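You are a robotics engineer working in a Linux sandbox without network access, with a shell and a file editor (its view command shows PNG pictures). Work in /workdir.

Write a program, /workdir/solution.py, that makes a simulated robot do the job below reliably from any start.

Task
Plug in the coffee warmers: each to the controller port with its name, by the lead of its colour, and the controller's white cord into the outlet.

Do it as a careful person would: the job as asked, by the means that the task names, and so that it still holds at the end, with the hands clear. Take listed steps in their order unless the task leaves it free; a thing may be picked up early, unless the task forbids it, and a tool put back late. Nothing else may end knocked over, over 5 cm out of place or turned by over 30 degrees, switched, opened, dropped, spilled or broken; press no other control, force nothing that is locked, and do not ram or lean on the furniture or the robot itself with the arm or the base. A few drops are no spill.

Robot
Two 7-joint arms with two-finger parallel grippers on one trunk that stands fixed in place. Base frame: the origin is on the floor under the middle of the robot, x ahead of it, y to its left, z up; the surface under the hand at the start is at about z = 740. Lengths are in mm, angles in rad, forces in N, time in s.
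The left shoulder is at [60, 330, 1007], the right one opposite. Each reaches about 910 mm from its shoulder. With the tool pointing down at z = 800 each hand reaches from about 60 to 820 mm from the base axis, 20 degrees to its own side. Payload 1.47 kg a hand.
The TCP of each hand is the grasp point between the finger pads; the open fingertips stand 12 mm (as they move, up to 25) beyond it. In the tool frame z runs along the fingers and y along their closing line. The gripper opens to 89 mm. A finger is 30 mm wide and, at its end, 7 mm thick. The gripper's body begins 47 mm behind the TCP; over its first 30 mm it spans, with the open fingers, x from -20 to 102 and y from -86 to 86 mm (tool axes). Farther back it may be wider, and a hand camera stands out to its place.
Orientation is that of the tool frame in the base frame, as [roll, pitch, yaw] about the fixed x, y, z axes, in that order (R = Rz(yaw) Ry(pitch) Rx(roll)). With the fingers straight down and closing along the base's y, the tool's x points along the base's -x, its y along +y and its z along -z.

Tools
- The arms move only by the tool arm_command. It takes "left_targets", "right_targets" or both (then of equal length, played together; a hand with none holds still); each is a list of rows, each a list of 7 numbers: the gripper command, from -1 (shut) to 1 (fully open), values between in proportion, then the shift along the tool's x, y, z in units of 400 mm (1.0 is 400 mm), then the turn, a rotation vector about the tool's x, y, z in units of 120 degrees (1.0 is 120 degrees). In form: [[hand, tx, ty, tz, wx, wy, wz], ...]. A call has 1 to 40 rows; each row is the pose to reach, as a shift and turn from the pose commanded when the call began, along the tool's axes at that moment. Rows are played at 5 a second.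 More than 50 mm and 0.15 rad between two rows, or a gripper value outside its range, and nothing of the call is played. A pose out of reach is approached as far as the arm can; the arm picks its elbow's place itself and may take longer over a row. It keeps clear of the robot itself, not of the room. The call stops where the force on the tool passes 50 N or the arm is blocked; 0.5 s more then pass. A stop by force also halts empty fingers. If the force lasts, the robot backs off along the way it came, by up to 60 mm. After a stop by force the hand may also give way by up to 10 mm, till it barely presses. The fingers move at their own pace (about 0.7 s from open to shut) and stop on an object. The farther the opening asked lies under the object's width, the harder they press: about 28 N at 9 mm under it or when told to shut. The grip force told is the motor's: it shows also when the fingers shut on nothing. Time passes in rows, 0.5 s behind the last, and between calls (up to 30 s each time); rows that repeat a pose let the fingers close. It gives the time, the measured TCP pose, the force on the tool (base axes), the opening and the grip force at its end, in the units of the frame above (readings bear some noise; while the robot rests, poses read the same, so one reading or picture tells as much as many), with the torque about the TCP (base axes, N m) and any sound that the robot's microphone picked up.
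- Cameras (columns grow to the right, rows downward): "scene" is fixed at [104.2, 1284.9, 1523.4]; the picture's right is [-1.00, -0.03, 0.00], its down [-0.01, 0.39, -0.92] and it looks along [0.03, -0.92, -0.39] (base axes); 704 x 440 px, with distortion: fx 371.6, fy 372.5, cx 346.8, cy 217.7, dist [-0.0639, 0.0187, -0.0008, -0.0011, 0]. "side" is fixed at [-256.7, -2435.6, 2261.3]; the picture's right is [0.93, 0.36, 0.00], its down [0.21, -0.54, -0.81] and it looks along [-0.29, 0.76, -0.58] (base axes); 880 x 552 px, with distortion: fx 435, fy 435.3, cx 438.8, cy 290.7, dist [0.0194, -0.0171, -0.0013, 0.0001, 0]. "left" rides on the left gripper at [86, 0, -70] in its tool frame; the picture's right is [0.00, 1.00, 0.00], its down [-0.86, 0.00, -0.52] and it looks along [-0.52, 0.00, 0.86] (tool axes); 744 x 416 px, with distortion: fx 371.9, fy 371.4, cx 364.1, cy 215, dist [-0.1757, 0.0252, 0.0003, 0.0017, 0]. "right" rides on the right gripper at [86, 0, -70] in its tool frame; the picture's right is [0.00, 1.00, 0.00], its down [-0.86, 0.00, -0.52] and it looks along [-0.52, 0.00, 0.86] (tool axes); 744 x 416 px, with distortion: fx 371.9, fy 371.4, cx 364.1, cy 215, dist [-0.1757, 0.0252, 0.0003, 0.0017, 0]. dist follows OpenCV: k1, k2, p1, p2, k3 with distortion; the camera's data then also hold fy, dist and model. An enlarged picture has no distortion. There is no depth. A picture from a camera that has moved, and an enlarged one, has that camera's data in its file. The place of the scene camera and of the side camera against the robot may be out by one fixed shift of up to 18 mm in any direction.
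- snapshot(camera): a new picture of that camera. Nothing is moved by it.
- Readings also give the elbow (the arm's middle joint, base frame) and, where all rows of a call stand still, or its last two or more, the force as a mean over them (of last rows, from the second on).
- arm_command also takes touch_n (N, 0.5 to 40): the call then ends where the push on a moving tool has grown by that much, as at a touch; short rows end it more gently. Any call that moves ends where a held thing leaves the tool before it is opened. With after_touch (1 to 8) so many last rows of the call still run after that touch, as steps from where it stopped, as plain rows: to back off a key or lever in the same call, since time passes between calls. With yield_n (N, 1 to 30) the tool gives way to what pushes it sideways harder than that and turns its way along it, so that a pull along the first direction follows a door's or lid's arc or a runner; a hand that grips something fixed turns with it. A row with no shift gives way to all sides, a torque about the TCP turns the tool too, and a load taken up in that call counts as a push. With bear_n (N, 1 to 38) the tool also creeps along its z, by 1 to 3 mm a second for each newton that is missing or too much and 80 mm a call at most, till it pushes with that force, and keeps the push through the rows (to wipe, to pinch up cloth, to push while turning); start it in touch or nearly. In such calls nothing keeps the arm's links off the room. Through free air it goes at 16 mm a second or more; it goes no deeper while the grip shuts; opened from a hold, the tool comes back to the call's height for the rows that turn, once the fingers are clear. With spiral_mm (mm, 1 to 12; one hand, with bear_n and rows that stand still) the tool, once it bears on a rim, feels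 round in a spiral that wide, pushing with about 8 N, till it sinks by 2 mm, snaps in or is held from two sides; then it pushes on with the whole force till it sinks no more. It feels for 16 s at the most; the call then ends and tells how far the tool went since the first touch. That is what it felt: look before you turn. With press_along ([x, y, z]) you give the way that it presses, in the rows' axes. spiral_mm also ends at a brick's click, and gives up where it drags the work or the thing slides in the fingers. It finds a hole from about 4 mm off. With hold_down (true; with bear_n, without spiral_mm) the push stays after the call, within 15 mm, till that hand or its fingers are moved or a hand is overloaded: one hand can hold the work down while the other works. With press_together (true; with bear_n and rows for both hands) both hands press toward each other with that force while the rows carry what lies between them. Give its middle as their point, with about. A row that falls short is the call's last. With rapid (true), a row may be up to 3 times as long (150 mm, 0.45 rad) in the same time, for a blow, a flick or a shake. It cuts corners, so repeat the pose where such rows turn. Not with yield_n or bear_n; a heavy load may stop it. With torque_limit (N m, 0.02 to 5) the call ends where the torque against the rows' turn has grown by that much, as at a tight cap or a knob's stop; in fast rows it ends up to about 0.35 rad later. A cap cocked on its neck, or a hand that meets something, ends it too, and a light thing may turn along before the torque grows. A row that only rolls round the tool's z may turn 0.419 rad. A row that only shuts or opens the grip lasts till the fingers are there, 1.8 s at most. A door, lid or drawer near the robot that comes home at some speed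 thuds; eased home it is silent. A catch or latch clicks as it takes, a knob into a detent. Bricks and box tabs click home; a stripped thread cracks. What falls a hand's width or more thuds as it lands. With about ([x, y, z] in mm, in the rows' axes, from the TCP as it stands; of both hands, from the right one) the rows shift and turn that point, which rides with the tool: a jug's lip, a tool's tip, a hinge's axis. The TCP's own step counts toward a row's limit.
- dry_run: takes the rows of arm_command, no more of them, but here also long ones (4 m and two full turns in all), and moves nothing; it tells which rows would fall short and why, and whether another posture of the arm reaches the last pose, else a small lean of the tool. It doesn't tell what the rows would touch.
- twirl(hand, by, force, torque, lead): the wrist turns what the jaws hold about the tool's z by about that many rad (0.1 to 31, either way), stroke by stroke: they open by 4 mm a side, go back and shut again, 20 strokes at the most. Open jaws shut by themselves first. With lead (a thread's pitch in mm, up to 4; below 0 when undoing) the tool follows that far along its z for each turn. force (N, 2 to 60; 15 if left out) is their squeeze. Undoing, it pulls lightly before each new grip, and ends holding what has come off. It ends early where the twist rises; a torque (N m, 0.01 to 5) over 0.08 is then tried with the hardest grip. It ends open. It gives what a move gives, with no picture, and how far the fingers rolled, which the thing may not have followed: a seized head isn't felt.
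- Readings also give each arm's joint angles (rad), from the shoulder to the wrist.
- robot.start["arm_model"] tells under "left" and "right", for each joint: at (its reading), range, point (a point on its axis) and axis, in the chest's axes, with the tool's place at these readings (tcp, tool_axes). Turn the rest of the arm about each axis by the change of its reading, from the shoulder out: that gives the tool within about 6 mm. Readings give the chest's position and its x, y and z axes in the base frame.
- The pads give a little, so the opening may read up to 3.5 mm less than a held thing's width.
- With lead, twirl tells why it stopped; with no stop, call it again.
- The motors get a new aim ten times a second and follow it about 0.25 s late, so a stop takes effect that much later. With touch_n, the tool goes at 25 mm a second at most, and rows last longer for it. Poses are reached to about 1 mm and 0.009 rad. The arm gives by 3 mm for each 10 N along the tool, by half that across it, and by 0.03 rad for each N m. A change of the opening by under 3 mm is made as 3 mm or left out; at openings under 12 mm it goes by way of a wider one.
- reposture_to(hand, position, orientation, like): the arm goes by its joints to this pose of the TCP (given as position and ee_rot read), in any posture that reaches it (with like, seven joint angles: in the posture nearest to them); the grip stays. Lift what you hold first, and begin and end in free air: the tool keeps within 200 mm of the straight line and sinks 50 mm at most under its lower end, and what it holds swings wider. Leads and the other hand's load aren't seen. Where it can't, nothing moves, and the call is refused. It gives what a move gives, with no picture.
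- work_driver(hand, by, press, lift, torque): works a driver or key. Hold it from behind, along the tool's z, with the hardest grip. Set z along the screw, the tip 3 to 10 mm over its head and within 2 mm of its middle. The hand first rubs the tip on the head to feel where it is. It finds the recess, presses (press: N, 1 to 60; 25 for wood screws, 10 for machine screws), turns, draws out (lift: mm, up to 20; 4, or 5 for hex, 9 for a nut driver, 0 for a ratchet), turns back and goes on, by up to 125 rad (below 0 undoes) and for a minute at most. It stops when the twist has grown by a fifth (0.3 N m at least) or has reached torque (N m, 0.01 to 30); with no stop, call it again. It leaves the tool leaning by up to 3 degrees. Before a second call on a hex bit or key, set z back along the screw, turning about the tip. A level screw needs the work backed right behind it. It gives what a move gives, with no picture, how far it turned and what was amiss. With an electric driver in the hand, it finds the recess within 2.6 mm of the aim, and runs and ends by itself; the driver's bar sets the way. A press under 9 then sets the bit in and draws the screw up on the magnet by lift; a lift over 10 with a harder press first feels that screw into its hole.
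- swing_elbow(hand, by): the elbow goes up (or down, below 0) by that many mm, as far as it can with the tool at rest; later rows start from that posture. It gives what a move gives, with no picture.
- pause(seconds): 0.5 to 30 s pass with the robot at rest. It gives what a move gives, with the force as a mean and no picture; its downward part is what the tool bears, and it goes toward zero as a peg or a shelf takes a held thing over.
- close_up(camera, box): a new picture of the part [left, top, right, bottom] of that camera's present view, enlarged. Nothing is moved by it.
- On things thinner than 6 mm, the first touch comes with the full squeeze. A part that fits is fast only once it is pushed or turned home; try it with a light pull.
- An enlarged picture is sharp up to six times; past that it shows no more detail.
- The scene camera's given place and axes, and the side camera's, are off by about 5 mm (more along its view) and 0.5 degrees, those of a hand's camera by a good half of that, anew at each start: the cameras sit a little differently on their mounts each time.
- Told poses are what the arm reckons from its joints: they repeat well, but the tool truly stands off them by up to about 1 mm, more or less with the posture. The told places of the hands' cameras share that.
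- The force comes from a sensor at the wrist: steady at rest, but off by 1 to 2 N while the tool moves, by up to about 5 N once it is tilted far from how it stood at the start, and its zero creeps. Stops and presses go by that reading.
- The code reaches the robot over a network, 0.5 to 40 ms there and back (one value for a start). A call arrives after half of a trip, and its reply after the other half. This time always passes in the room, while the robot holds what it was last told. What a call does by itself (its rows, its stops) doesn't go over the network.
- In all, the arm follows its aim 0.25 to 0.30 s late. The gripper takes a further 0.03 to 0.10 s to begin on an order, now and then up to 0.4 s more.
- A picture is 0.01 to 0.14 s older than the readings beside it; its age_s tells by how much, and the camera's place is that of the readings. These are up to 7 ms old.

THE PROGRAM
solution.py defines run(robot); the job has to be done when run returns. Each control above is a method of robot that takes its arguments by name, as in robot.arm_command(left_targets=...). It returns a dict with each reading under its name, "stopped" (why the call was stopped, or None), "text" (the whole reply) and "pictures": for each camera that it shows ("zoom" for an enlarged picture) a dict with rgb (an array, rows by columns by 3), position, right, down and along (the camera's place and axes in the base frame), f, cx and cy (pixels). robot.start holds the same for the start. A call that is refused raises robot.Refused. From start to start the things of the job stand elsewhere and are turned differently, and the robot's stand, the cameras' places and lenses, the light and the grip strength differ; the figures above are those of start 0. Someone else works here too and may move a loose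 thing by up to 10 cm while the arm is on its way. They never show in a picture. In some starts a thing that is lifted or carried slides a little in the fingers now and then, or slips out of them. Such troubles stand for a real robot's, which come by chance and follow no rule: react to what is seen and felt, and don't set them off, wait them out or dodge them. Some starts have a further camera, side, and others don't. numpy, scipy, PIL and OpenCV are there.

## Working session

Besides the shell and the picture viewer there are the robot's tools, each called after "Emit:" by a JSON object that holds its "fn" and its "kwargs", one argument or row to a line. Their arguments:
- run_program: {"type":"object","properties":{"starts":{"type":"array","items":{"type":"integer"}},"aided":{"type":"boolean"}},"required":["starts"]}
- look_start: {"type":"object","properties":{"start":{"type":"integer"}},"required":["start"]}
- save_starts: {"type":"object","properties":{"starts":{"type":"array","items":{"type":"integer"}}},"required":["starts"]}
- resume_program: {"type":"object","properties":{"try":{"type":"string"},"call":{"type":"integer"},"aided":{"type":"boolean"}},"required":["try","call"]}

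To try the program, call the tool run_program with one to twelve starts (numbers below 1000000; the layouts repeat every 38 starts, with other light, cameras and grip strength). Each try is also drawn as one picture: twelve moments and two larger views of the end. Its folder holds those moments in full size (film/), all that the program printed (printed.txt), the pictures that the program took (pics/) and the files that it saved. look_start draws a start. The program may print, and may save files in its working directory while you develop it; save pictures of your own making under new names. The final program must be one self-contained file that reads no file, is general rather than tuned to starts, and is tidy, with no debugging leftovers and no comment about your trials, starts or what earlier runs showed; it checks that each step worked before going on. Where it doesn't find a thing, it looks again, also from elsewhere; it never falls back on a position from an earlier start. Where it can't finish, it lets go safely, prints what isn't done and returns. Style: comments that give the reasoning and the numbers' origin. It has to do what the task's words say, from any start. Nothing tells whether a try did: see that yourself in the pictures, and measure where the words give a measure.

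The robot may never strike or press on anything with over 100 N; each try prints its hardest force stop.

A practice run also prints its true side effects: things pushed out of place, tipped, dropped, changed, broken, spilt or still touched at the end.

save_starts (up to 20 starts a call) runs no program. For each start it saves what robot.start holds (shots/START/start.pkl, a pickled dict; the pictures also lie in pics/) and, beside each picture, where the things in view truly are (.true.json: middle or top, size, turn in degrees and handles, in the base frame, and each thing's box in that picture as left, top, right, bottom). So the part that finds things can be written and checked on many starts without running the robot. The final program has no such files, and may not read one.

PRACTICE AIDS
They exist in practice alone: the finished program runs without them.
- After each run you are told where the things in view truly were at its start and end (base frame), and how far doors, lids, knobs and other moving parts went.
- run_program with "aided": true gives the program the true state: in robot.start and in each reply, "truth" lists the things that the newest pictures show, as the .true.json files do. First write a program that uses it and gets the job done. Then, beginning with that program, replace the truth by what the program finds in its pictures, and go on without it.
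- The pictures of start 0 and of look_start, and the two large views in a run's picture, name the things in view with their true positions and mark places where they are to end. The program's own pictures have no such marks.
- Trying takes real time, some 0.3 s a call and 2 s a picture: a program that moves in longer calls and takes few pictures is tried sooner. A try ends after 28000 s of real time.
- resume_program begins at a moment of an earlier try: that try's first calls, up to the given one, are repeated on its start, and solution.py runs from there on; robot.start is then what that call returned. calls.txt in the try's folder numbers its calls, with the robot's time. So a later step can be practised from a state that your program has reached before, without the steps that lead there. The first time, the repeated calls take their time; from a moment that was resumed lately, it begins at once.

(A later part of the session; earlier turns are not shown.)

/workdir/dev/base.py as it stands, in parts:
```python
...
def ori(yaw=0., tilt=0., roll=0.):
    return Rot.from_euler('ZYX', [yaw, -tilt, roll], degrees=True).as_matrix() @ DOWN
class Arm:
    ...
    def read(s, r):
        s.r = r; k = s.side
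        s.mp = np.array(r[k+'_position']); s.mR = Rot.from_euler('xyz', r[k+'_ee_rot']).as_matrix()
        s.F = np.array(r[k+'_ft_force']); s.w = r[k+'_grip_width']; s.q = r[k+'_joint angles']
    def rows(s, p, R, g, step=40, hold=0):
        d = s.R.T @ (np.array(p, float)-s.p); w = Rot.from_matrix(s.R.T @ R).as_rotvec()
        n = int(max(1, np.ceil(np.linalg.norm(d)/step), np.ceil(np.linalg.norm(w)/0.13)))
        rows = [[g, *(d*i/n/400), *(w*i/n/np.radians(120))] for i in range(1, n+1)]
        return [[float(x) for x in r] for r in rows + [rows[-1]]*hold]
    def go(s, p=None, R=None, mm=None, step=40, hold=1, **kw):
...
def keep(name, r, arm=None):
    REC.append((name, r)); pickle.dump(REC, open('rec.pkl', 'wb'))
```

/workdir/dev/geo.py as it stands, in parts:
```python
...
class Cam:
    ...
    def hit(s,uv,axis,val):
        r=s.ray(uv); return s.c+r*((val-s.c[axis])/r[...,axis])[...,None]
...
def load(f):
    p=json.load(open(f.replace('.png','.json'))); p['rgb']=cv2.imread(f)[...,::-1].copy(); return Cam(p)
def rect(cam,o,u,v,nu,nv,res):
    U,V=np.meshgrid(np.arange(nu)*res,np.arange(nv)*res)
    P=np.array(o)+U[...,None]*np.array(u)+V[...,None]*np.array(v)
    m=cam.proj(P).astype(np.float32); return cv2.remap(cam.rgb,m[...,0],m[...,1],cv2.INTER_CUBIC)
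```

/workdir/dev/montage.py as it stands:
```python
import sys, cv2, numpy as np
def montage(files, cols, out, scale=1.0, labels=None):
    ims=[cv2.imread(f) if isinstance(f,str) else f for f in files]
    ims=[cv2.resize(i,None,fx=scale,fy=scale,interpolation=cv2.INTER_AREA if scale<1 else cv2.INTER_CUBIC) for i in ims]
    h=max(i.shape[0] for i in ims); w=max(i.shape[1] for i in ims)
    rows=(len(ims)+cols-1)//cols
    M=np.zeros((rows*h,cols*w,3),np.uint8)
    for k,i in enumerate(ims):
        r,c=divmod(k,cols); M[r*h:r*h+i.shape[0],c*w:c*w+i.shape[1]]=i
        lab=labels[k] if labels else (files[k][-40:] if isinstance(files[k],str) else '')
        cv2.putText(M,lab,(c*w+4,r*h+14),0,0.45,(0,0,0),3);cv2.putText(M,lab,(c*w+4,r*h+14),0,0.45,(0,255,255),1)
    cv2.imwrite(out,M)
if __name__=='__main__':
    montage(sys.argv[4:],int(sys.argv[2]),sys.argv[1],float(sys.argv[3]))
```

```bash
cd /workdir; cat dev/base.py > solution.py; cat >> solution.py <<'E'
def short(r, side):
    return ' | '.join(l for l in r['text'].split('\n') if not l.startswith(('left','right','chest','time_s')) or 'allow' in l)
def run(robot):
    L, R = Arm(robot,'left'), Arm(robot,'right')
    def zoom(name, box, cam='right'):
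        keep(name, robot.close_up(camera=cam, box=box))
    for mm in (0, 13, 28):
        R.go([380,-260,790], ori(0,0), mm=mm, hold=4)
        r = R.go([380,-260,745], step=5, touch_n=3); print(short(r,'right'))
        R.go([380,-260,790])
    # port views
    R.go([660,-128,860], ori(0,0), mm=89); keep('p1', robot.snapshot(camera='right')); zoom('p1z',[300,220,440,340])
    R.go([640,-128,800], ori(0,0)); keep('p2', robot.snapshot(camera='right')); zoom('p2z',[300,330,440,416])
    R.go([600,-128,860], ori(0,0))
    R.go([419,-153,810], ori(-93,0), mm=35, hold=3); keep('pre', robot.snapshot(camera='right')); zoom('prez',[270,200,460,350])
    R.go([419,-153,767]); keep('low', robot.snapshot(camera='right'))
    r = R.go(mm=0, hold=4); print(short(r,'right'), r['right_finger_force']); zoom('held0',[270,250,460,416])
    R.go([419,-153,830]); 
    R.go([600,-128,830], ori(0,0)); keep('held', robot.snapshot(camera='right')); zoom('held1',[270,250,460,416])
    L.go([600,60,830], ori(-0,0,-50)); keep('side', robot.snapshot(camera='left'))
    r=R.go([660,-128,800]); keep('held2', robot.snapshot(camera='right')); zoom('held2z',[270,250,460,416])
    print([t for t in r['truth'] if t['name']=='orange plug'])
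E
```

```text
(no output)
```

Emit:
{"fn": "run_program", "kwargs": {
  "starts": [0],
  "aided": true
}}

```text
start 0: the program ran to its end; ended at 35 s after 32 calls; force stops 0; side effects: cw decaf lead b is still touched; picture: runs/003_start0/film.png
truly, at the start (base frame, mm): green lead middle [573.0, 193.0, 743.0]; green plug middle [573.0, 507.0, 746.0], turned -6.0 degrees; green plug middle [573.0, -121.0, 746.0], turned -172.0 degrees; orange lead middle [445.0, 160.0, 743.0]; orange plug middle [473.0, 474.0, 746.0], turned -20.0 degrees; orange plug middle [419.0, -155.0, 746.0], turned 177.0 degrees; blue lead middle [626.0, 155.0, 743.0]; blue plug middle [647.0, 466.0, 746.0], turned -12.0 degrees; blue plug middle [607.0, -156.0, 746.0], turned 180.0 degrees; white mains cord middle [625.0, -221.0, 746.0]; white mains plug middle [608.0, -289.0, 754.0], turned -86.0 degrees
truly, at the end (base frame, mm): green lead middle [573.0, 193.0, 743.0]; green plug middle [573.0, 507.0, 746.0], turned -6.0 degrees; green plug middle [573.0, -121.0, 746.0], turned -172.0 degrees; orange lead middle [515.0, 116.0, 748.0]; orange plug middle [471.0, 428.0, 746.0], turned 180.0 degrees; orange plug middle [662.0, -130.0, 780.0], turned 176.0 degrees; blue lead middle [626.0, 155.0, 743.0]; blue plug middle [647.0, 466.0, 746.0], turned -12.0 degrees; blue plug middle [607.0, -156.0, 746.0], turned 180.0 degrees; white mains cord middle [625.0, -221.0, 746.0]; white mains plug middle [608.0, -289.0, 754.0], turned -86.0 degrees; catch pan middle [647.0, -425.0, 751.0], turned -90.0 degrees; clear hopper middle [796.0, -425.0, 793.0], turned -90.0 degrees; red knob middle [535.0, -485.0, 754.0], turned -90.0 degrees; wheel housing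 middle [655.0, -565.0, 760.0], turned -90.0 degrees; hopper cover middle [785.0, -555.0, 755.0], turned -90.0 degrees
 -2.916] stopped in row 7 (right hand): the force on the tool changed by as much as was asked; the commanded pose now lies on the row's line, as far along as the tool got t 14.0
right joints allow a turn about the tool's z of: [5.934, -0.873] | stopped in row 7 (right hand): the force on the tool changed by as much as was asked; the commanded pose now lies on the row's line, as far along as the tool got
right go [ 380. -260.  790.] -> [ 379.6 -259.8  790. ] rot err 0.36 F [ 0.2 -0.3  0.4] w 28.0 q [1.23, -0.194, -1.079, 2.749, -0.354, 0.508, -2.67] None t 15.0
right go [ 660. -128.  860.] -> [ 660.  -129.3  862. ] rot err 0.17 F [-0.1 -0.1  0.2] w 88.4 q [0.691, 0.716, -0.515, 1.417, 0.372, 1.101, -3.025] None t 17.4
right go [ 640. -128.  800.] -> [ 640.  -129.1  801.5] rot err 0.21 F [-0.3 -0.1  0.2] w 88.4 q [0.642, 0.71, -0.389, 1.578, 0.318, 0.915, -2.997] None t 18.6
right go [ 600. -128.  860.] -> [ 599.7 -129.   861.4] rot err 0.21 F [-0.4  0.2 -0.2] w 88.4 q [0.714, 0.494, -0.419, 1.737, 0.239, 0.956, -2.937] None t 19.8
right go [ 419. -153.  810.] -> [ 419.6 -152.7  810.8] rot err 0.22 F [0. 0. 0.] w 34.4 q [1.143, 0.066, -0.679, 2.491, 0.075, 0.599, -1.112] None t 23.5
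right go [ 419. -153.  767.] -> [ 419.1 -153.   767. ] rot err 0.38 F [-0.2 -0.1  0.1] w 34.4 q [1.159, 0.225, -0.663, 2.503, 0.3, 0.473, -1.276] None t 24.7
right go [ 419. -153.  767.] -> [ 419.1 -153.2  766.9] rot err 0.38 F [-0.2 -0.2  0.1] w 13.2 q [1.159, 0.225, -0.663, 2.503, 0.3, 0.473, -1.276] None t 26.7
right joints allow a turn about the tool's z of: [4.887, -1.92] 27.7
right go [ 419. -153.  830.] -> [ 419.4 -153.6  830.2] rot err 0.43 F [-0.1 -0.2  0.1] w 13.2 q [1.218, -0.002, -0.761, 2.485, -0.007, 0.653, -1.051] None t 27.9
right go [ 600. -128.  830.] -> [ 600.4 -129.5  831.4] rot err 0.41 F [-0.1 -0.1 -0.1] w 13.2 q [0.737, 0.546, -0.443, 1.761, 0.291, 0.894, -2.971] None t 31.2
left go [600.  60. 830.] -> [599.8  59.5 829.8] rot err 0.24 F [0.4 0.1 0. ] w 88.8 q [2.347, -1.234, -1.904, 1.902, -0.44, 0.56, -2.777] None t 33.6
right go [ 660. -128.  800.] -> [ 659.9 -129.2  801.6] rot err 0.44 F [-0.5 -0.2 -0.1] w 12.8 q [0.611, 0.77, -0.384, 1.473, 0.326, 0.956, -3.0] None t 34.8
[{'name': 'orange plug', 'centre': [471.0, 428.0, 746.0], 'size': [13.0, 13.0, 50.0], 'yaw': 180.0, 'tilt': 90, 'foot_top_z': [740.0, 753.0]}, {'name': 'orange plug', 'centre': [662.0, -130.0, 780.0], 'size': [13.0, 13.0, 50.0], 'yaw': 176.0, 'tilt': 92, 'foot_top_z': [773.0, 788.0]}]
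```

```bash
cd /workdir; R=runs/003_start0; head -12 $R/printed.txt | cut -c1-130; cat > dev/recm.py <<'E'
import sys,pickle; sys.path.insert(0,'dev')
from montage import montage
rec=dict(pickle.load(open(sys.argv[1]+'/rec.pkl','rb')))
names=sys.argv[4:]
montage([list(rec[n]['pictures'].values())[0]['rgb'][...,::-1].copy() for n in names],int(sys.argv[2]),'view/a.png',float(sys.argv[3]),names)
E
python3 dev/recm.py $R 3 0.7 p1 p1z p2z pre prez held0 held held1 side held2 held2z
```

```text
right go [ 380. -260.  790.] -> [ 379.6 -260.4  790.3] rot err 0.13 F [0. 0. 0.] w 0.0 q [1.133, -0.168, -0.97, 2.749, -0.291, 0.5
right go [ 380. -260.  745.] -> [ 380.1 -260.   764.4] rot err 0.17 F [ 0.5 -1.   1.6] w 0.0 q [1.244, 0.0, -1.03, 2.759, -0.005, 
right joints allow a turn about the tool's z of: [5.934, 0.0] | stopped in row 7 (right hand): the force on the tool changed by as
right go [ 380. -260.  790.] -> [ 380.  -259.7  789.4] rot err 0.16 F [ 0.  -0.1  0.1] w 0.0 q [1.169, -0.169, -1.007, 2.747, -0.3
right go [ 380. -260.  790.] -> [ 380.  -259.7  789.4] rot err 0.09 F [ 0.1 -0.1  0.1] w 12.8 q [1.171, -0.169, -1.009, 2.747, -0.
right go [ 380. -260.  745.] -> [ 379.4 -260.3  765.1] rot err 0.15 F [-0.3 -0.7  2.2] w 12.8 q [1.288, -0.01, -1.079, 2.763, -0.0
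right joints allow a turn about the tool's z of: [5.934, -0.873] | stopped in row 7 (right hand): the force on the tool changed by
right go [ 380. -260.  790.] -> [ 380.  -259.7  789.9] rot err 0.18 F [0.  0.1 0. ] w 12.8 q [1.196, -0.178, -1.037, 2.747, -0.321
right go [ 380. -260.  790.] -> [ 379.9 -259.6  789.8] rot err 0.11 F [-0.1  0.1  0.1] w 28.0 q [1.196, -0.178, -1.037, 2.747, -0.
right go [ 380. -260.  745.] -> [ 380.4 -259.8  764.8] rot err 0.17 F [ 0.4 -0.2  0.1] w 28.0 q [1.337, -0.005, -1.124, 2.759, -0.
right joints allow a turn about the tool's z of: [5.934, -0.873] | stopped in row 7 (right hand): the force on the tool changed by
right go [ 380. -260.  790.] -> [ 379.6 -259.8  790. ] rot err 0.36 F [ 0.2 -0.3  0.4] w 28.0 q [1.23, -0.194, -1.079, 2.749, -0.3
```

View /workdir/view/a.png

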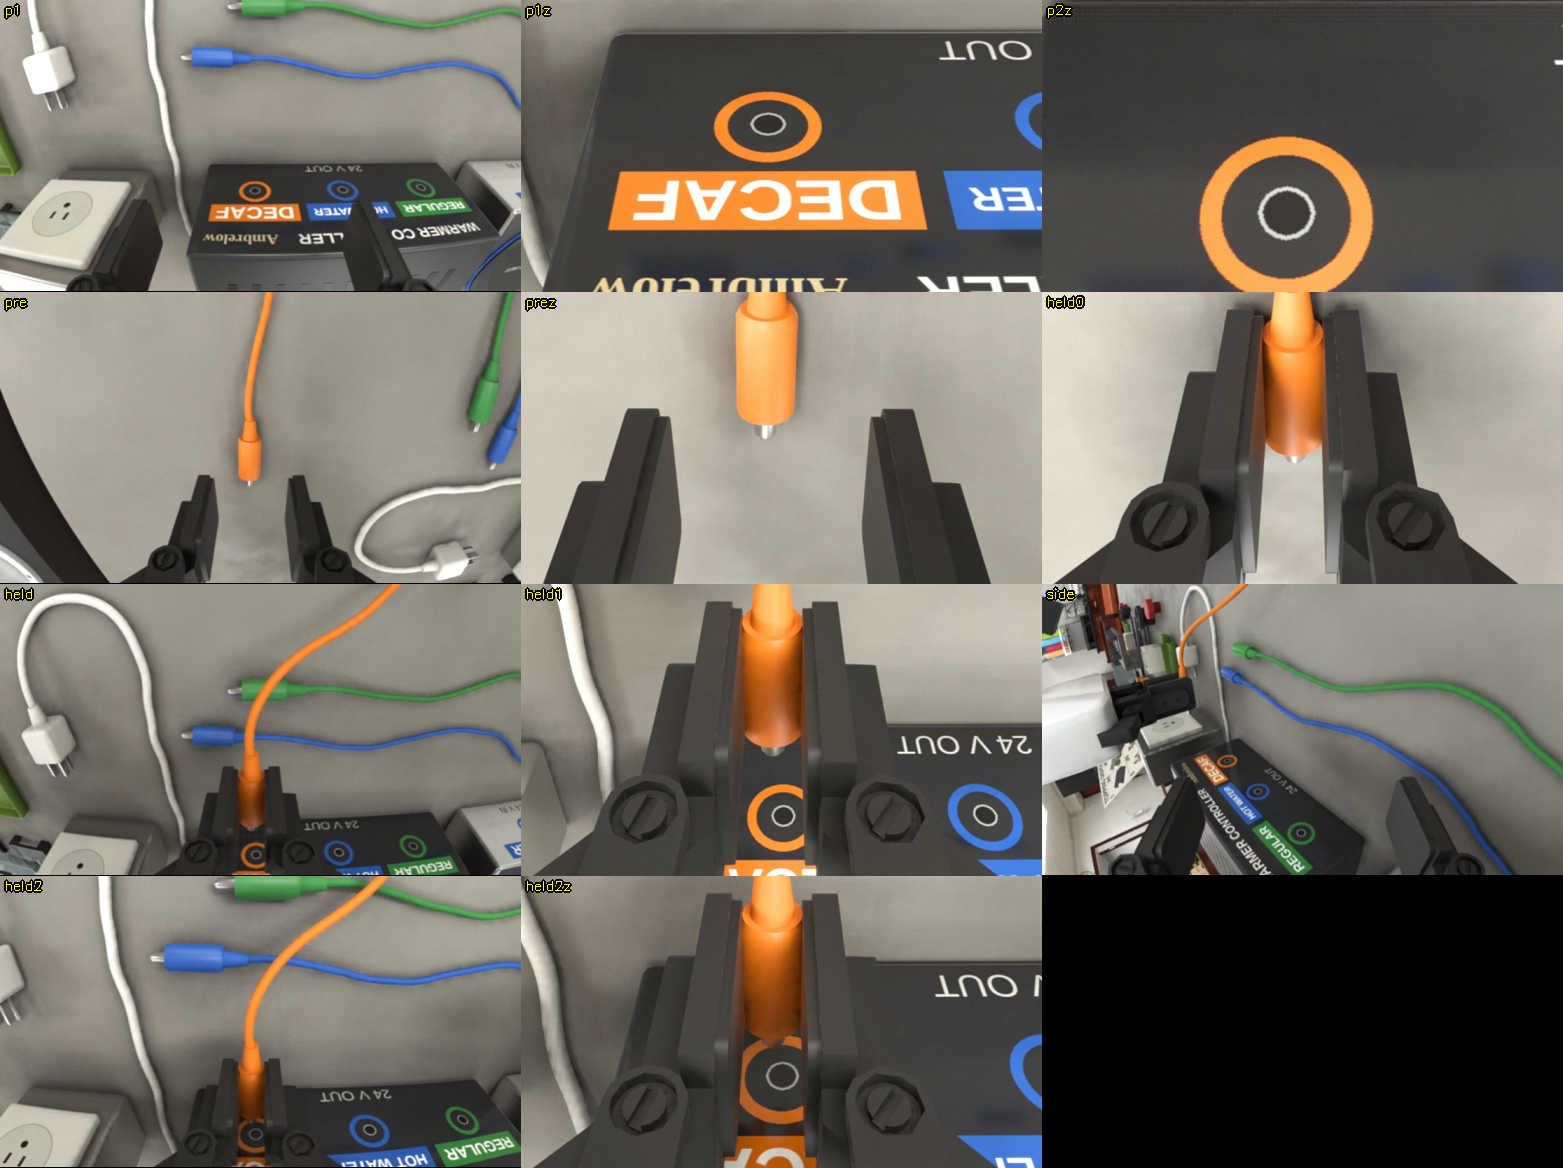

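```bash
cd /workdir; cat >> dev/base.py <<'E'
def short(r):
    return ' | '.join(l for l in r['text'].split('\n') if not l.startswith(('left','right','chest','time_s')))
def tru(r, name):
    return [(t['centre'], t['yaw'], t['tilt']) for t in r['truth'] if t['name']==name]
def exact(A, p, R, n=2):
    for i in range(n):
        A.p, A.R = A.mp.copy(), A.mR.copy()
        r = A.robot.arm_command(**{A.side+'_targets': A.rows(p, R, A.g, 30, 1)}); A.read(r)
    A.p, A.R = A.mp.copy(), A.mR.copy()
E
cat dev/base.py > solution.py; cat >> solution.py <<'E'
def run(robot):
    robot.start.update(robot.pause(seconds=0.5))
    L, R = Arm(robot,'left'), Arm(robot,'right')
    for dy,dz in ((-7,0),(-4,0),(-3,0),(-2,0),(-1,0),(0,0),(1,0),(2,0),(3,0),(4,0),(0,-3),(0,3)):
        exact(R,[664,-127.5+dy,801.5+dz], ori())
        p0=R.mp.copy()
        r=robot.arm_command(right_targets=R.rows(R.p+[20,0,0],R.R,-1,1.5), touch_n=4); R.read(r)
        print(dy,dz,p0,'->',R.mp,R.F,r['right_wrist_torque'],short(r)[:20], [k for k in r if 'sound' in k])
    exact(R,[664,-127.5,801.5], ori())
    for i in range(14):
        r=R.go(R.p+[1.5 if i else 6,0,0]); print(short(r))
        if abs(R.F[0])>38: break
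    r=robot.close_up(camera='right', box=[270,250,460,416]); keep('in',r); print(tru(r,'orange plug'))
E
```

```text
(no output)
```

Emit:
{"fn": "resume_program", "kwargs": {
  "try": "003_start0",
  "call": 32,
  "aided": true
}}

```text
start 0: the program ran to its end; ended at 104 s after 54 calls; force stops 0; side effects: cw decaf lead b is still touched; picture: runs/004_start0/film.png
truly, at the start (base frame, mm): green lead middle [573.0, 193.0, 743.0]; green plug middle [573.0, 507.0, 746.0], turned -6.0 degrees; green plug middle [573.0, -121.0, 746.0], turned -172.0 degrees; orange lead middle [445.0, 160.0, 743.0]; orange plug middle [473.0, 474.0, 746.0], turned -20.0 degrees; orange plug middle [419.0, -155.0, 746.0], turned 177.0 degrees; blue lead middle [626.0, 155.0, 743.0]; blue plug middle [647.0, 466.0, 746.0], turned -12.0 degrees; blue plug middle [607.0, -156.0, 746.0], turned 180.0 degrees; white mains cord middle [625.0, -221.0, 746.0]; white mains plug middle [608.0, -289.0, 754.0], turned -86.0 degrees
truly, at the end (base frame, mm): green lead middle [573.0, 193.0, 743.0]; green plug middle [573.0, 507.0, 746.0], turned -6.0 degrees; green plug middle [573.0, -121.0, 746.0], turned -172.0 degrees; orange lead middle [526.0, 110.0, 748.0]; orange plug middle [471.0, 420.0, 746.0], turned -178.0 degrees; orange plug middle [685.0, -128.0, 779.0], turned 180.0 degrees; blue lead middle [626.0, 155.0, 743.0]; blue plug middle [647.0, 466.0, 746.0], turned -12.0 degrees; blue plug middle [607.0, -156.0, 746.0], turned 180.0 degrees; white mains cord middle [625.0, -221.0, 746.0]; white mains plug middle [608.0, -289.0, 754.0], turned -86.0 degrees; catch pan middle [647.0, -425.0, 751.0], turned -90.0 degrees; clear hopper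 middle [796.0, -425.0, 793.0], turned -90.0 degrees; red knob middle [535.0, -485.0, 754.0], turned -90.0 degrees; wheel housing middle [655.0, -565.0, 760.0], turned -90.0 degrees; hopper cover middle [785.0, -555.0, 755.0], turned -90.0 degrees
664.9 -127.5  804.5] -> [ 673.6 -127.1  804.7] [-1.1 -0.6  0. ] [0.08, -0.03, -0.01] stopped in row 9 (ri []
right go [ 670.7 -127.9  801.4] -> [ 670.5 -127.6  800.9] rot err 0.00 F [ 0.  -0.4 -0.3] w 12.8 q [0.515, 0.791, -0.271, 1.407, 0.239, 0.976, -2.953] None t 91.9

right go [ 672.2 -127.9  801.4] -> [ 671.8 -127.5  801.1] rot err 0.06 F [-0.2 -0.4 -0.1] w 12.8 q [0.513, 0.794, -0.271, 1.398, 0.239, 0.979, -2.953] None t 92.8

right go [ 673.7 -127.9  801.4] -> [ 673.1 -127.5  801.2] rot err 0.06 F [-0.1 -0.4  0. ] w 12.8 q [0.51, 0.799, -0.269, 1.389, 0.239, 0.983, -2.953] None t 93.8

right go [ 675.2 -127.9  801.4] -> [ 674.4 -127.5  800.4] rot err 0.11 F [-1.5 -0.2 -1.5] w 12.8 q [0.506, 0.808, -0.269, 1.377, 0.239, 0.99, -2.951] None t 94.8

right go [ 676.7 -127.9  801.4] -> [ 675.  -127.4  800.3] rot err 0.24 F [-4.2 -0.8 -0.8] w 12.8 q [0.504, 0.812, -0.267, 1.368, 0.239, 0.997, -2.951] None t 95.7

right go [ 678.2 -127.9  801.4] -> [ 676.  -127.4  800.5] rot err 0.35 F [-6.6 -1.1 -0.2] w 12.8 q [0.503, 0.817, -0.267, 1.36, 0.239, 1.002, -2.951] None t 96.7

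right go [ 679.7 -127.9  801.4] -> [ 676.4 -127.4  800.6] rot err 0.54 F [-8.4 -1.6  0.5] w 12.8 q [0.501, 0.82, -0.265, 1.353, 0.239, 1.007, -2.95] None t 97.7

right go [ 681.2 -127.9  801.4] -> [ 677.5 -127.4  800.6] rot err 0.65 F [-10.1  -1.8   1.4] w 12.8 q [0.499, 0.826, -0.265, 1.344, 0.237, 1.014, -2.95] None t 98.6

right go [ 682.7 -127.9  801.4] -> [ 677.9 -127.4  800.7] rot err 0.76 F [-12.2  -2.2   1.9] w 12.8 q [0.497, 0.829, -0.264, 1.337, 0.237, 1.019, -2.95] None t 99.6

right go [ 684.2 -127.9  801.4] -> [ 678.3 -127.3  800.8] rot err 0.83 F [-14.9  -2.7   2.7] w 12.8 q [0.494, 0.833, -0.264, 1.328, 0.237, 1.025, -2.948] None t 100.5

right go [ 685.7 -127.9  801.4] -> [ 678.9 -127.2  800.9] rot err 0.94 F [-17.6  -3.1   4.1] w 12.8 q [0.492, 0.838, -0.262, 1.319, 0.237, 1.031, -2.948] None t 101.5

right go [ 687.2 -127.9  801.4] -> [ 679.4 -127.2  800.9] rot err 1.16 F [-20.1  -3.5   5.4] w 12.8 q [0.49, 0.841, -0.262, 1.311, 0.237, 1.038, -2.948] None t 102.5

right go [ 688.7 -127.9  801.4] -> [ 682.7 -127.4  800.9] rot err 1.00 F [-15.7  -3.    3.4] w 12.8 q [0.487, 0.85, -0.26, 1.297, 0.237, 1.04, -2.948] None t 103.4
heard: snap
right go [ 690.2 -127.9  801.4] -> [ 683.2 -127.4  800.9] rot err 0.76 F [-21.  -4.   6.] w 12.8 q [0.487, 0.85, -0.26, 1.299, 0.236, 1.035, -2.95] None t 104.4

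[([471.0, 420.0, 746.0], -178.0, 90), ([685.0, -128.0, 779.0], 180.0, 92)]
```

```bash
cd /workdir; R=runs/004_start0; head -12 $R/printed.txt | cut -c1-130; python3 - <<'E'
import pickle
r=dict(pickle.load(open('runs/003_start0/rec.pkl','rb')))
print(r['held2'].keys())
E
tail -3 $R/calls.txt
```

```text
-7 0 [ 664.3 -133.6  801.8] -> [ 673.5 -134.   801.4] [-0.4 -0.2 -0.1] [0.03, -0.05, 0.0] stopped in row 9 (ri []
-4 0 [ 663.7 -130.9  801.9] -> [ 673.8 -127.8  800.5] [ 0.4  2.3 -1.5] [0.08, 0.02, 0.06] stopped in row 11 (r []
-3 0 [ 664.  -130.2  801.2] -> [ 673.9 -127.5  800.4] [ 0.3  2.  -1.8] [0.07, 0.02, 0.06] stopped in row 11 (r []
-2 0 [ 664.2 -129.1  801.3] -> [ 675.3 -127.9  800.4] [ 0.6  2.1 -2.1] [0.09, 0.02, 0.05] stopped in row 11 (r []
-1 0 [ 664.2 -128.   801.2] -> [ 675.4 -127.5  800.4] [ 0.3  0.3 -1.1] [0.03, -0.01, 0.0] stopped in row 10 (r []
0 0 [ 663.1 -126.7  801.8] -> [ 675.5 -127.5  800.6] [ 0.2 -0.4 -2.1] [0.02, 0.02, -0.02] stopped in row 11 (r []
1 0 [ 663.7 -126.7  800.9] -> [ 673.7 -127.3  800.5] [ 0.4 -1.3 -1.7] [0.0, 0.04, -0.03] stopped in row 9 (ri []
2 0 [ 664.  -124.8  801.2] -> [ 675.2 -127.2  800.2] [ 0.7 -2.7 -0.5] [-0.01, -0.05, -0.07] stopped in row 10 (r []
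3 0 [ 664.  -124.5  801.3] -> [ 673.6 -123.9  801.1] [-0.4 -0.3 -0.2] [0.04, -0.02, -0.01] stopped in row 10 (r []
4 0 [ 664.2 -123.7  801.8] -> [ 673.5 -123.4  800.6] [-0.1 -0.1 -0.2] [0.02, -0.02, -0.01] stopped in row 9 (ri []
0 -3 [ 664.4 -126.4  798.2] -> [ 674.2 -127.3  798.3] [-0.3 -0.3 -0.2] [0.06, -0.04, 0.0] stopped in row 10 (r []
0 3 [ 664.9 -127.5  804.5] -> [ 673.6 -127.1  804.7] [-1.1 -0.6  0. ] [0.08, -0.03, -0.01] stopped in row 9 (ri []
dict_keys(['stopped', 'text', 'taken', 'truth', 'pictures'])
84 103.4 s arm_command
85 104.4 s arm_command
86 104.4 s close_up
```

```bash
cd /workdir; cat dev/base.py > solution.py; cat >> solution.py <<'E'
def run(robot):
    robot.start.update(robot.pause(seconds=0.5))
    L, R = Arm(robot,'left'), Arm(robot,'right')
    tipT=np.array([-27,0,21.3]); port=np.array([700.5,-127.5,779.1])
    def tip(): return np.round(R.mp+R.mR@tipT-port,1)
    def T(): return [t for t in tru(robot.close_up(camera='right', box=[270,250,460,416]),'orange plug') if t[0][1]<0]
    def pull():
        r=robot.arm_command(right_targets=R.rows(R.mp+R.mR@[30,0,0],R.mR,-1,2), touch_n=40) if 0 else None
        R.p,R.R=R.mp.copy(),R.mR.copy(); out=[]
        for i in range(25):
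            r=robot.arm_command(right_targets=R.rows(R.p+R.R@[2,0,0],R.R,-1,2,1)); R.read(r); out.append((float(tip()[0]),float(R.F[0]),short(r)))
            if tip()[0]<-2: break
        print('  pull',out)
    for yaw,tilt,off in ((0,0,(0,0,5)),(0,7,(0,0,0)),(0,-7,(0,0,0)),(-7,0,(0,0,0)),(0,14,(0,0,0)),(-14,0,(0,0,0)),(0,22,(0,0,0))):
        Rr=ori(yaw,tilt)
        exact(R,port+[-14,0,0]+off-Rr@tipT,Rr); exact(R,port+[-3,0,0]+off-Rr@tipT,Rr)
        t0=R.r['time_s']; a=tip()
        d=[float(x) for x in Rr.T@[1,0,0]]
        r=robot.arm_command(right_targets=[[-1,0,0,0,0,0,0]]*3, bear_n=36, spiral_mm=6, press_along=d); R.read(r)
        print(yaw,tilt,off,a,'->',tip(),R.F,round(r['time_s']-t0,1),short(r),T())
        pull()
E
```

```text
(no output)
```

Emit:
{"fn": "resume_program", "kwargs": {
  "try": "003_start0",
  "call": 32,
  "aided": true
}}

```text
start 0: the program ran to its end; ended at 200 s after 86 calls; force stops 0; side effects: cw decaf lead b is still touched; picture: runs/005_start0/film.png
truly, at the start (base frame, mm): green lead middle [573.0, 193.0, 743.0]; green plug middle [573.0, 507.0, 746.0], turned -6.0 degrees; green plug middle [573.0, -121.0, 746.0], turned -172.0 degrees; orange lead middle [445.0, 160.0, 743.0]; orange plug middle [473.0, 474.0, 746.0], turned -20.0 degrees; orange plug middle [419.0, -155.0, 746.0], turned 177.0 degrees; blue lead middle [626.0, 155.0, 743.0]; blue plug middle [647.0, 466.0, 746.0], turned -12.0 degrees; blue plug middle [607.0, -156.0, 746.0], turned 180.0 degrees; white mains cord middle [625.0, -221.0, 746.0]; white mains plug middle [608.0, -289.0, 754.0], turned -86.0 degrees
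truly, at the end (base frame, mm): green lead middle [573.0, 193.0, 743.0]; green plug middle [573.0, 507.0, 746.0], turned -180.0 degrees; green plug middle [573.0, -121.0, 746.0], turned 177.0 degrees; orange lead middle [520.0, 106.0, 744.0]; orange plug middle [471.0, 415.0, 746.0], turned -176.0 degrees; orange plug middle [668.0, -128.0, 767.0], turned -180.0 degrees; blue lead middle [625.0, 155.0, 743.0]; blue plug middle [647.0, 466.0, 746.0], turned 176.0 degrees; blue plug middle [601.0, -156.0, 747.0], turned 178.0 degrees; white mains cord middle [625.0, -221.0, 746.0]; white mains plug middle [608.0, -289.0, 754.0], turned -86.0 degrees; catch pan middle [647.0, -425.0, 751.0], turned -90.0 degrees; clear hopper middle [796.0, -425.0, 793.0], turned -90.0 degrees; red knob middle [535.0, -485.0, 754.0], turned -90.0 degrees; wheel housing middle [655.0, -565.0, 760.0], turned -90.0 degrees; hopper cover middle [785.0, -555.0, 755.0], turned -90.0 degrees
 -> [7.9 0.1 0.3] [-5.5 -1.6  1.6] 3.5 the right tool went since the first touch: [7.9, -0.5, -0.6] | stopped in row 3 (right hand): it sank and bears again, or is held from two sides; the commanded pose is now the measured one [([683.0, -128.0, 781.0], 36.0, 89)]
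  pull [(7.9, 3.4, ''), (7.9, 8.3, ''), (7.9, 13.1, ''), (6.5, 15.3, ''), (-1.6, -0.2, ''), (-3.7, 0.0, '')]
0 7 (0, 0, 0) [-3.1  0.8  1. ] -> [ 9.7 -0.   0.5] [-5. -1.  1.] 9.8 the right tool went since the first touch: [9.8, 0.3, 3.8] | heard: snap | stopped in row 3 (right hand): it sank and bears again, or is held from two sides; the commanded pose is now the measured one [([685.0, -128.0, 780.0], 122.0, 91)]
  pull [(9.7, 1.7, ''), (9.6, 8.0, ''), (9.5, 12.9, ''), (7.7, 15.2, ''), (6.1, 15.4, ''), (-2.0, 0.0, 'heard: pop'), (-3.6, 0.0, '')]
0 -7 (0, 0, 0) [-2.7  0.1  1.2] -> [ 3.1 -0.2  0.5] [-6.8  8.  -8.2] 17.4 the right tool went since the first touch: [0.9, -0.8, 0.7] [([679.0, -128.0, 783.0], -3.0, 83)]
  pull [(3.0, -1.3, ''), (2.9, 3.5, ''), (0.3, -8.0, ''), (0.1, -4.6, ''), (0.2, -1.1, ''), (-2.0, -0.2, ''), (-4.1, 0.0, '')]
-7 0 (0, 0, 0) [-2.8 -0.3 -0. ] -> [4.4 0.  1.4] [-7.3 -9.3 -0.4] 17.4 the right tool went since the first touch: [3.1, -0.7, 1.4] [([680.0, -126.0, 782.0], -19.0, 86)]
  pull [(4.4, -2.3, ''), (4.3, 3.2, ''), (4.3, 8.0, ''), (4.4, 12.7, ''), (-4.1, 0.1, '')]
0 14 (0, 0, 0) [-2.9  0.3  0.2] -> [9.6 0.2 1. ] [-3.8 -0.8  2. ] 10.6 the right tool went since the first touch: [12.6, 0.6, 6.7] | heard: snap | stopped in row 3 (right hand): it sank and bears again, or is held from two sides; the commanded pose is now the measured one [([684.0, -128.0, 779.0], 162.0, 94)]
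  pull [(9.6, 2.4, ''), (9.5, 7.5, ''), (9.4, 12.7, ''), (9.5, 17.9, ''), (9.5, 22.7, ''), (9.3, 26.9, ''), (-4.1, -0.2, 'heard: pop')]
-14 0 (0, 0, 0) [-3.3 -0.5 -0.1] -> [ 2.6 -0.4  1.2] [-9.6 -0.4 -0.3] 17.4 the right tool went since the first touch: [0.6, 1.0, 0.1] [([678.0, -122.0, 780.0], 78.0, 90)]
  pull [(2.6, -5.2, ''), (2.6, -1.2, ''), (1.6, 1.3, ''), (-0.2, -0.2, ''), (-2.1, -0.2, '')]
0 22 (0, 0, 0) [-2.9  0.2 -0.8] -> [ 9.2  0.4 -4.9] [-1.2 -0.8  0.6] 10.3 the right tool went since the first touch: [11.2, -0.8, 1.7] | stopped in row 3 (right hand): it sank and bears again, or is held from two sides; the commanded pose is now the measured one [([680.0, -128.0, 770.0], -180.0, 118)]
  pull [(6.8, -0.6, ''), (5.4, 0.0, ''), (3.4, 0.0, ''), (1.1, -0.2, ''), (-0.7, -0.1, ''), (-2.8, -0.2, '')]
```

```bash
cd /workdir; cat runs/005_start0/printed.txt | head -c 6000
```

```text
0 0 (0, 0, 5) [-3.1  0.7  4.9] -> [7.9 0.1 0.3] [-5.5 -1.6  1.6] 3.5 the right tool went since the first touch: [7.9, -0.5, -0.6] | stopped in row 3 (right hand): it sank and bears again, or is held from two sides; the commanded pose is now the measured one [([683.0, -128.0, 781.0], 36.0, 89)]
  pull [(7.9, 3.4, ''), (7.9, 8.3, ''), (7.9, 13.1, ''), (6.5, 15.3, ''), (-1.6, -0.2, ''), (-3.7, 0.0, '')]
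0 7 (0, 0, 0) [-3.1  0.8  1. ] -> [ 9.7 -0.   0.5] [-5. -1.  1.] 9.8 the right tool went since the first touch: [9.8, 0.3, 3.8] | heard: snap | stopped in row 3 (right hand): it sank and bears again, or is held from two sides; the commanded pose is now the measured one [([685.0, -128.0, 780.0], 122.0, 91)]
  pull [(9.7, 1.7, ''), (9.6, 8.0, ''), (9.5, 12.9, ''), (7.7, 15.2, ''), (6.1, 15.4, ''), (-2.0, 0.0, 'heard: pop'), (-3.6, 0.0, '')]
0 -7 (0, 0, 0) [-2.7  0.1  1.2] -> [ 3.1 -0.2  0.5] [-6.8  8.  -8.2] 17.4 the right tool went since the first touch: [0.9, -0.8, 0.7] [([679.0, -128.0, 783.0], -3.0, 83)]
  pull [(3.0, -1.3, ''), (2.9, 3.5, ''), (0.3, -8.0, ''), (0.1, -4.6, ''), (0.2, -1.1, ''), (-2.0, -0.2, ''), (-4.1, 0.0, '')]
-7 0 (0, 0, 0) [-2.8 -0.3 -0. ] -> [4.4 0.  1.4] [-7.3 -9.3 -0.4] 17.4 the right tool went since the first touch: [3.1, -0.7, 1.4] [([680.0, -126.0, 782.0], -19.0, 86)]
  pull [(4.4, -2.3, ''), (4.3, 3.2, ''), (4.3, 8.0, ''), (4.4, 12.7, ''), (-4.1, 0.1, '')]
0 14 (0, 0, 0) [-2.9  0.3  0.2] -> [9.6 0.2 1. ] [-3.8 -0.8  2. ] 10.6 the right tool went since the first touch: [12.6, 0.6, 6.7] | heard: snap | stopped in row 3 (right hand): it sank and bears again, or is held from two sides; the commanded pose is now the measured one [([684.0, -128.0, 779.0], 162.0, 94)]
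  pull [(9.6, 2.4, ''), (9.5, 7.5, ''), (9.4, 12.7, ''), (9.5, 17.9, ''), (9.5, 22.7, ''), (9.3, 26.9, ''), (-4.1, -0.2, 'heard: pop')]
-14 0 (0, 0, 0) [-3.3 -0.5 -0.1] -> [ 2.6 -0.4  1.2] [-9.6 -0.4 -0.3] 17.4 the right tool went since the first touch: [0.6, 1.0, 0.1] [([678.0, -122.0, 780.0], 78.0, 90)]
  pull [(2.6, -5.2, ''), (2.6, -1.2, ''), (1.6, 1.3, ''), (-0.2, -0.2, ''), (-2.1, -0.2, '')]
0 22 (0, 0, 0) [-2.9  0.2 -0.8] -> [ 9.2  0.4 -4.9] [-1.2 -0.8  0.6] 10.3 the right tool went since the first touch: [11.2, -0.8, 1.7] | stopped in row 3 (right hand): it sank and bears again, or is held from two sides; the commanded pose is now the measured one [([680.0, -128.0, 770.0], -180.0, 118)]
  pull [(6.8, -0.6, ''), (5.4, 0.0, ''), (3.4, 0.0, ''), (1.1, -0.2, ''), (-0.7, -0.1, ''), (-2.8, -0.2, '')]
```

```bash
cd /workdir; cat > dev/m2.py <<'E'
import sys; sys.path.insert(0,'dev')
from geo import *
from montage import montage
np.set_printoptions(precision=1,suppress=True)
def wb(rgb):
    f=rgb.astype(np.float32)+1
    mx,mn=f.max(2),f.min(2); g=((mx-mn)/mx<0.25)&(mx>80)&(mx<240)
    m=np.median(f[g],0); return f*(m.mean()/m),m
for s in range(12):
    d=pickle.load(open(f'shots/{s}/start.pkl','rb')); out=[]
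    for c in ('right','left'):
        cam=Cam(d['pictures'][c]); f,m=wb(cam.rgb); hsv=cv2.cvtColor(f/255,cv2.COLOR_RGB2HSV)
        for name,(a,b) in dict(o=(10,45),g=(100,170),b=(195,250)).items():
            mask=((hsv[...,0]>a)&(hsv[...,0]<b)&(hsv[...,1]>0.3)&(hsv[...,2]>0.15)).astype(np.uint8)
            cs,h=cv2.findContours(mask,cv2.RETR_CCOMP,cv2.CHAIN_APPROX_NONE)
            for k,ct in enumerate(cs):
                if h[0][k][3]>=0 or h[0][k][2]<0 or len(ct)<20: continue
                uv=ct[:,0].astype(float); P=cam.hit(uv.mean(0),2,778)
                Q=cam.hit(uv,0,P[0]); r=np.linalg.norm(Q-Q.mean(0),axis=1)
                if 8<r.mean()<15 and r.std()<1.5: out.append(f'{c[0]}{name}({P[0]:.0f},{P[1]:.0f})')
    print(s,m,' '.join(out))
E
python3 dev/m2.py
```

```text
0 [148. 147. 139.] lb(699,154)
1 [152. 152. 152.] 
2 [158. 146. 133.] lb(650,149)
3 [134. 131. 128.] 
4 [159. 154. 145.] lo(704,263) lb(704,103)
5 [133. 127. 124.] lo(649,266) lb(649,105)
6 [150. 145. 140.] lo(651,262) lb(651,101)
7 [148. 141. 131.] 
8 [174. 164. 151.] lo(692,212) lb(692,54)
9 [122. 119. 117.] 
10 [178. 172. 166.] 
11 [155. 149. 145.] 
```

```bash
cd /workdir; cat > dev/m3.py <<'E'
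import sys; sys.path.insert(0,'dev')
from geo import *
from montage import montage
ims=[]
for s in range(12):
    d=pickle.load(open(f'shots/{s}/start.pkl','rb')); res=2.2
    a=[rect(Cam(d['pictures'][c]),[820,680,742],[0,-1,0],[-1,0,0],int(1200/res),int(520/res),res) for c in ('left','right')]
    k=int((680-(30 if s!=1 else 200))/res); im=np.concatenate([a[0][:,:k],a[1][:,k:]],1)[...,::-1].copy()
    for x in range(400,801,100): cv2.line(im,(0,int((820-x)/res)),(8,int((820-x)/res)),(0,0,255)); cv2.putText(im,str(x),(10,int((820-x)/res)+4),0,0.35,(0,0,255))
    for y in range(-400,601,200): cv2.line(im,(int((680-y)/res),225),(int((680-y)/res),236),(0,0,255)); cv2.putText(im,str(y),(int((680-y)/res)+2,232),0,0.35,(0,0,255))
    ims.append(im)
montage(ims,3,'view/a.png',1,[str(i) for i in range(12)])
E
python3 dev/m3.py
```

```text
(no output)
```

View /workdir/view/a.png

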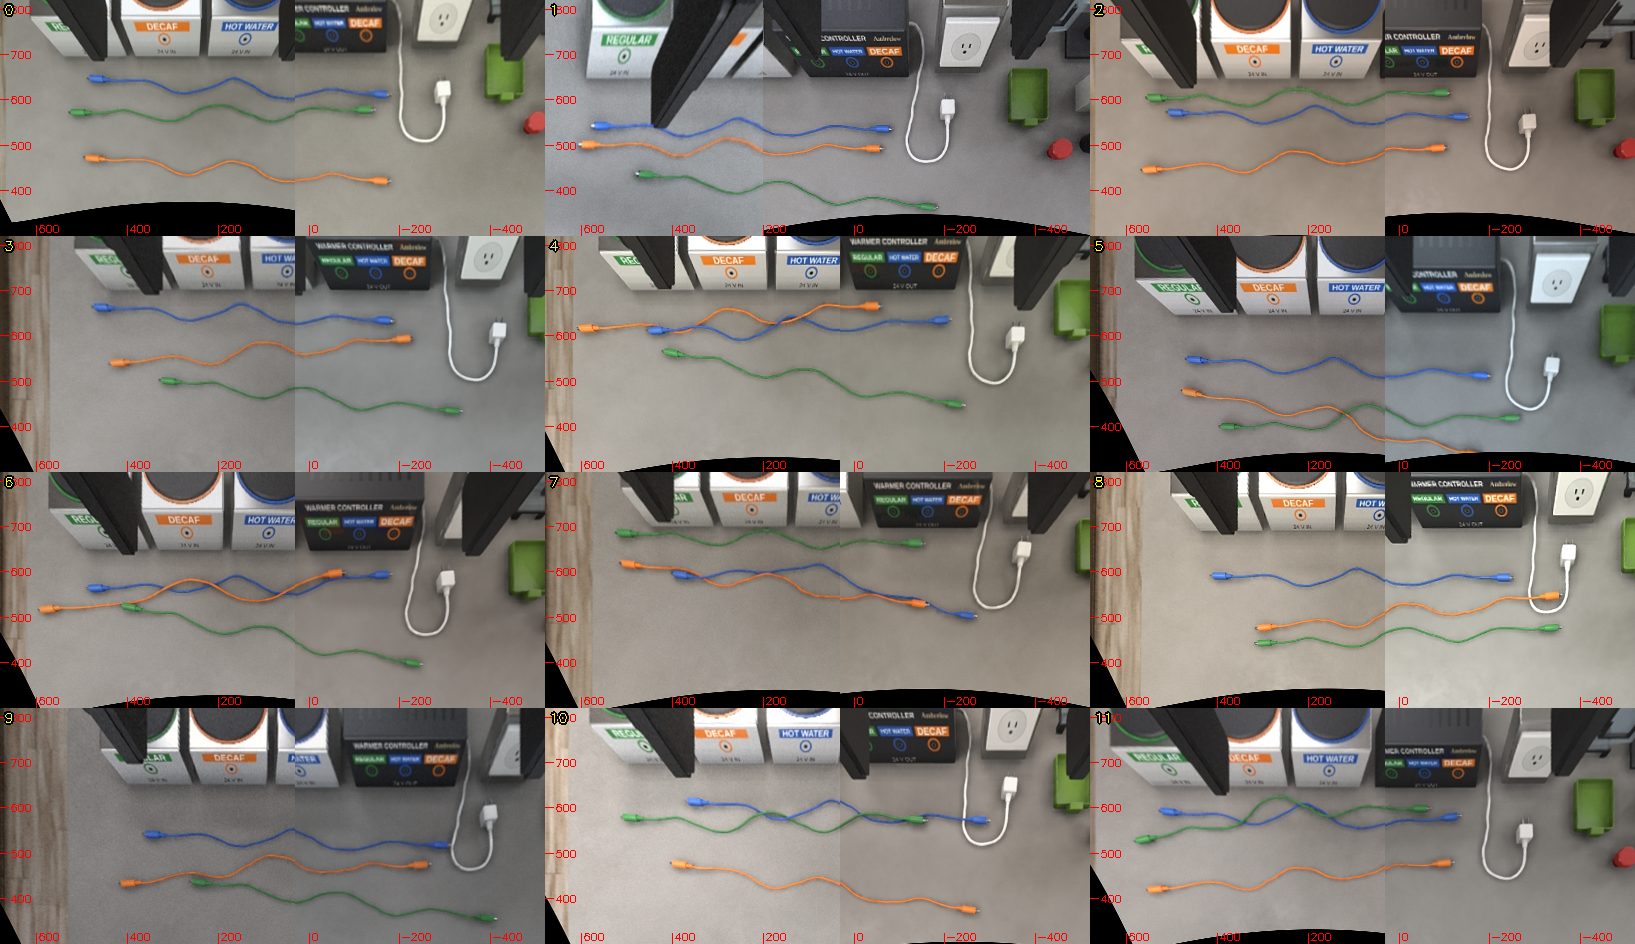

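```bash
cd /workdir; cat dev/base.py > solution.py; cat >> solution.py <<'E'
def run(robot):
    L, R = Arm(robot,'left'), Arm(robot,'right')
    def snap(name, A, box=None):
        r = robot.snapshot(camera=A.side) if box is None else robot.close_up(camera=A.side, box=box)
        r['pose']=(A.mp.copy(),A.mR.copy(),A.w); keep(name, r)
    for A,s,yp in ((R,-1,-128),(L,1,313)):
        k=A.side[0]
        A.go([330,s*250,950], ori()); snap(k+'cal',A); snap(k+'calL',A,[140,250,280,330]); snap(k+'calR',A,[460,250,600,330])
        for i,(p,o) in enumerate((([640,yp,830],ori()),([640,yp,900],ori()),([600,yp-60,860],ori(0,20)),([600,yp+60,860],ori(0,20)),([650,yp-s*30,850],ori(s*40,10)),([620,yp,850],ori(0,10,30)),([620,yp,850],ori(0,10,-30)))):
            exact(A,np.array(p,float),o,1); A.go(hold=2); snap(f'{k}v{i}',A)
        A.go([640,yp,830],ori()); snap(k+'ringz',A,[290,260,440,380])
        if s<0:
            A.go([640,-275,865],ori()); snap('outz',A,[270,240,460,400]); A.go([620,-275,830],ori(0,20)); snap('outz2',A,[270,230,460,380])
            A.go([600,-289,800],ori(4)); snap('mz',A,[270,190,460,360]); A.go([600,-289,830],ori(-90)); snap('mz2',A,[270,150,460,300])
            A.go([600,-289,800],ori(-90,20)); snap('mz3',A,[270,130,460,300])
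            A.go([419,-153,800],ori(-93)); snap('pz',A,[290,210,440,340]); A.go([419,-153,830],ori(0)); snap('pz2',A,[280,170,450,280])
        A.go([500,s*300,950],ori())
    # clearance of the hand across a face (tips 12 mm above the table, over the cables)
    for A,s,y in ((R,-1,-70),(L,1,313)):
        for w,lean in ((20,0),(20,10),(20,20),(0,30),(0,40)):
            o=Rot.from_euler('y',-lean,degrees=True).as_matrix()@ori(s*90)
            tipp=np.array([600,y,757+(w/2+7)*np.sin(np.radians(lean))]); 
            A.go(tipp+[0,0,30]-o[:,2]*24.5,o,mm=w,hold=3); exact(A,tipp-o[:,2]*24.5,o,1)
            r=robot.arm_command(**{A.side+'_targets':A.rows(A.p+[100,0,0],A.R,A.g,3)},touch_n=3); A.read(r)
            print('CLEAR',A.side,w,lean,np.round(A.mp+A.mR[:,2]*24.5,1),A.F,r[A.side+'_wrist_torque']); A.p,A.R=A.mp.copy(),A.mR.copy()
            A.go(A.p+[-40,0,0])
        A.go([500,s*300,950],ori())
E
```

```text
(no output)
```

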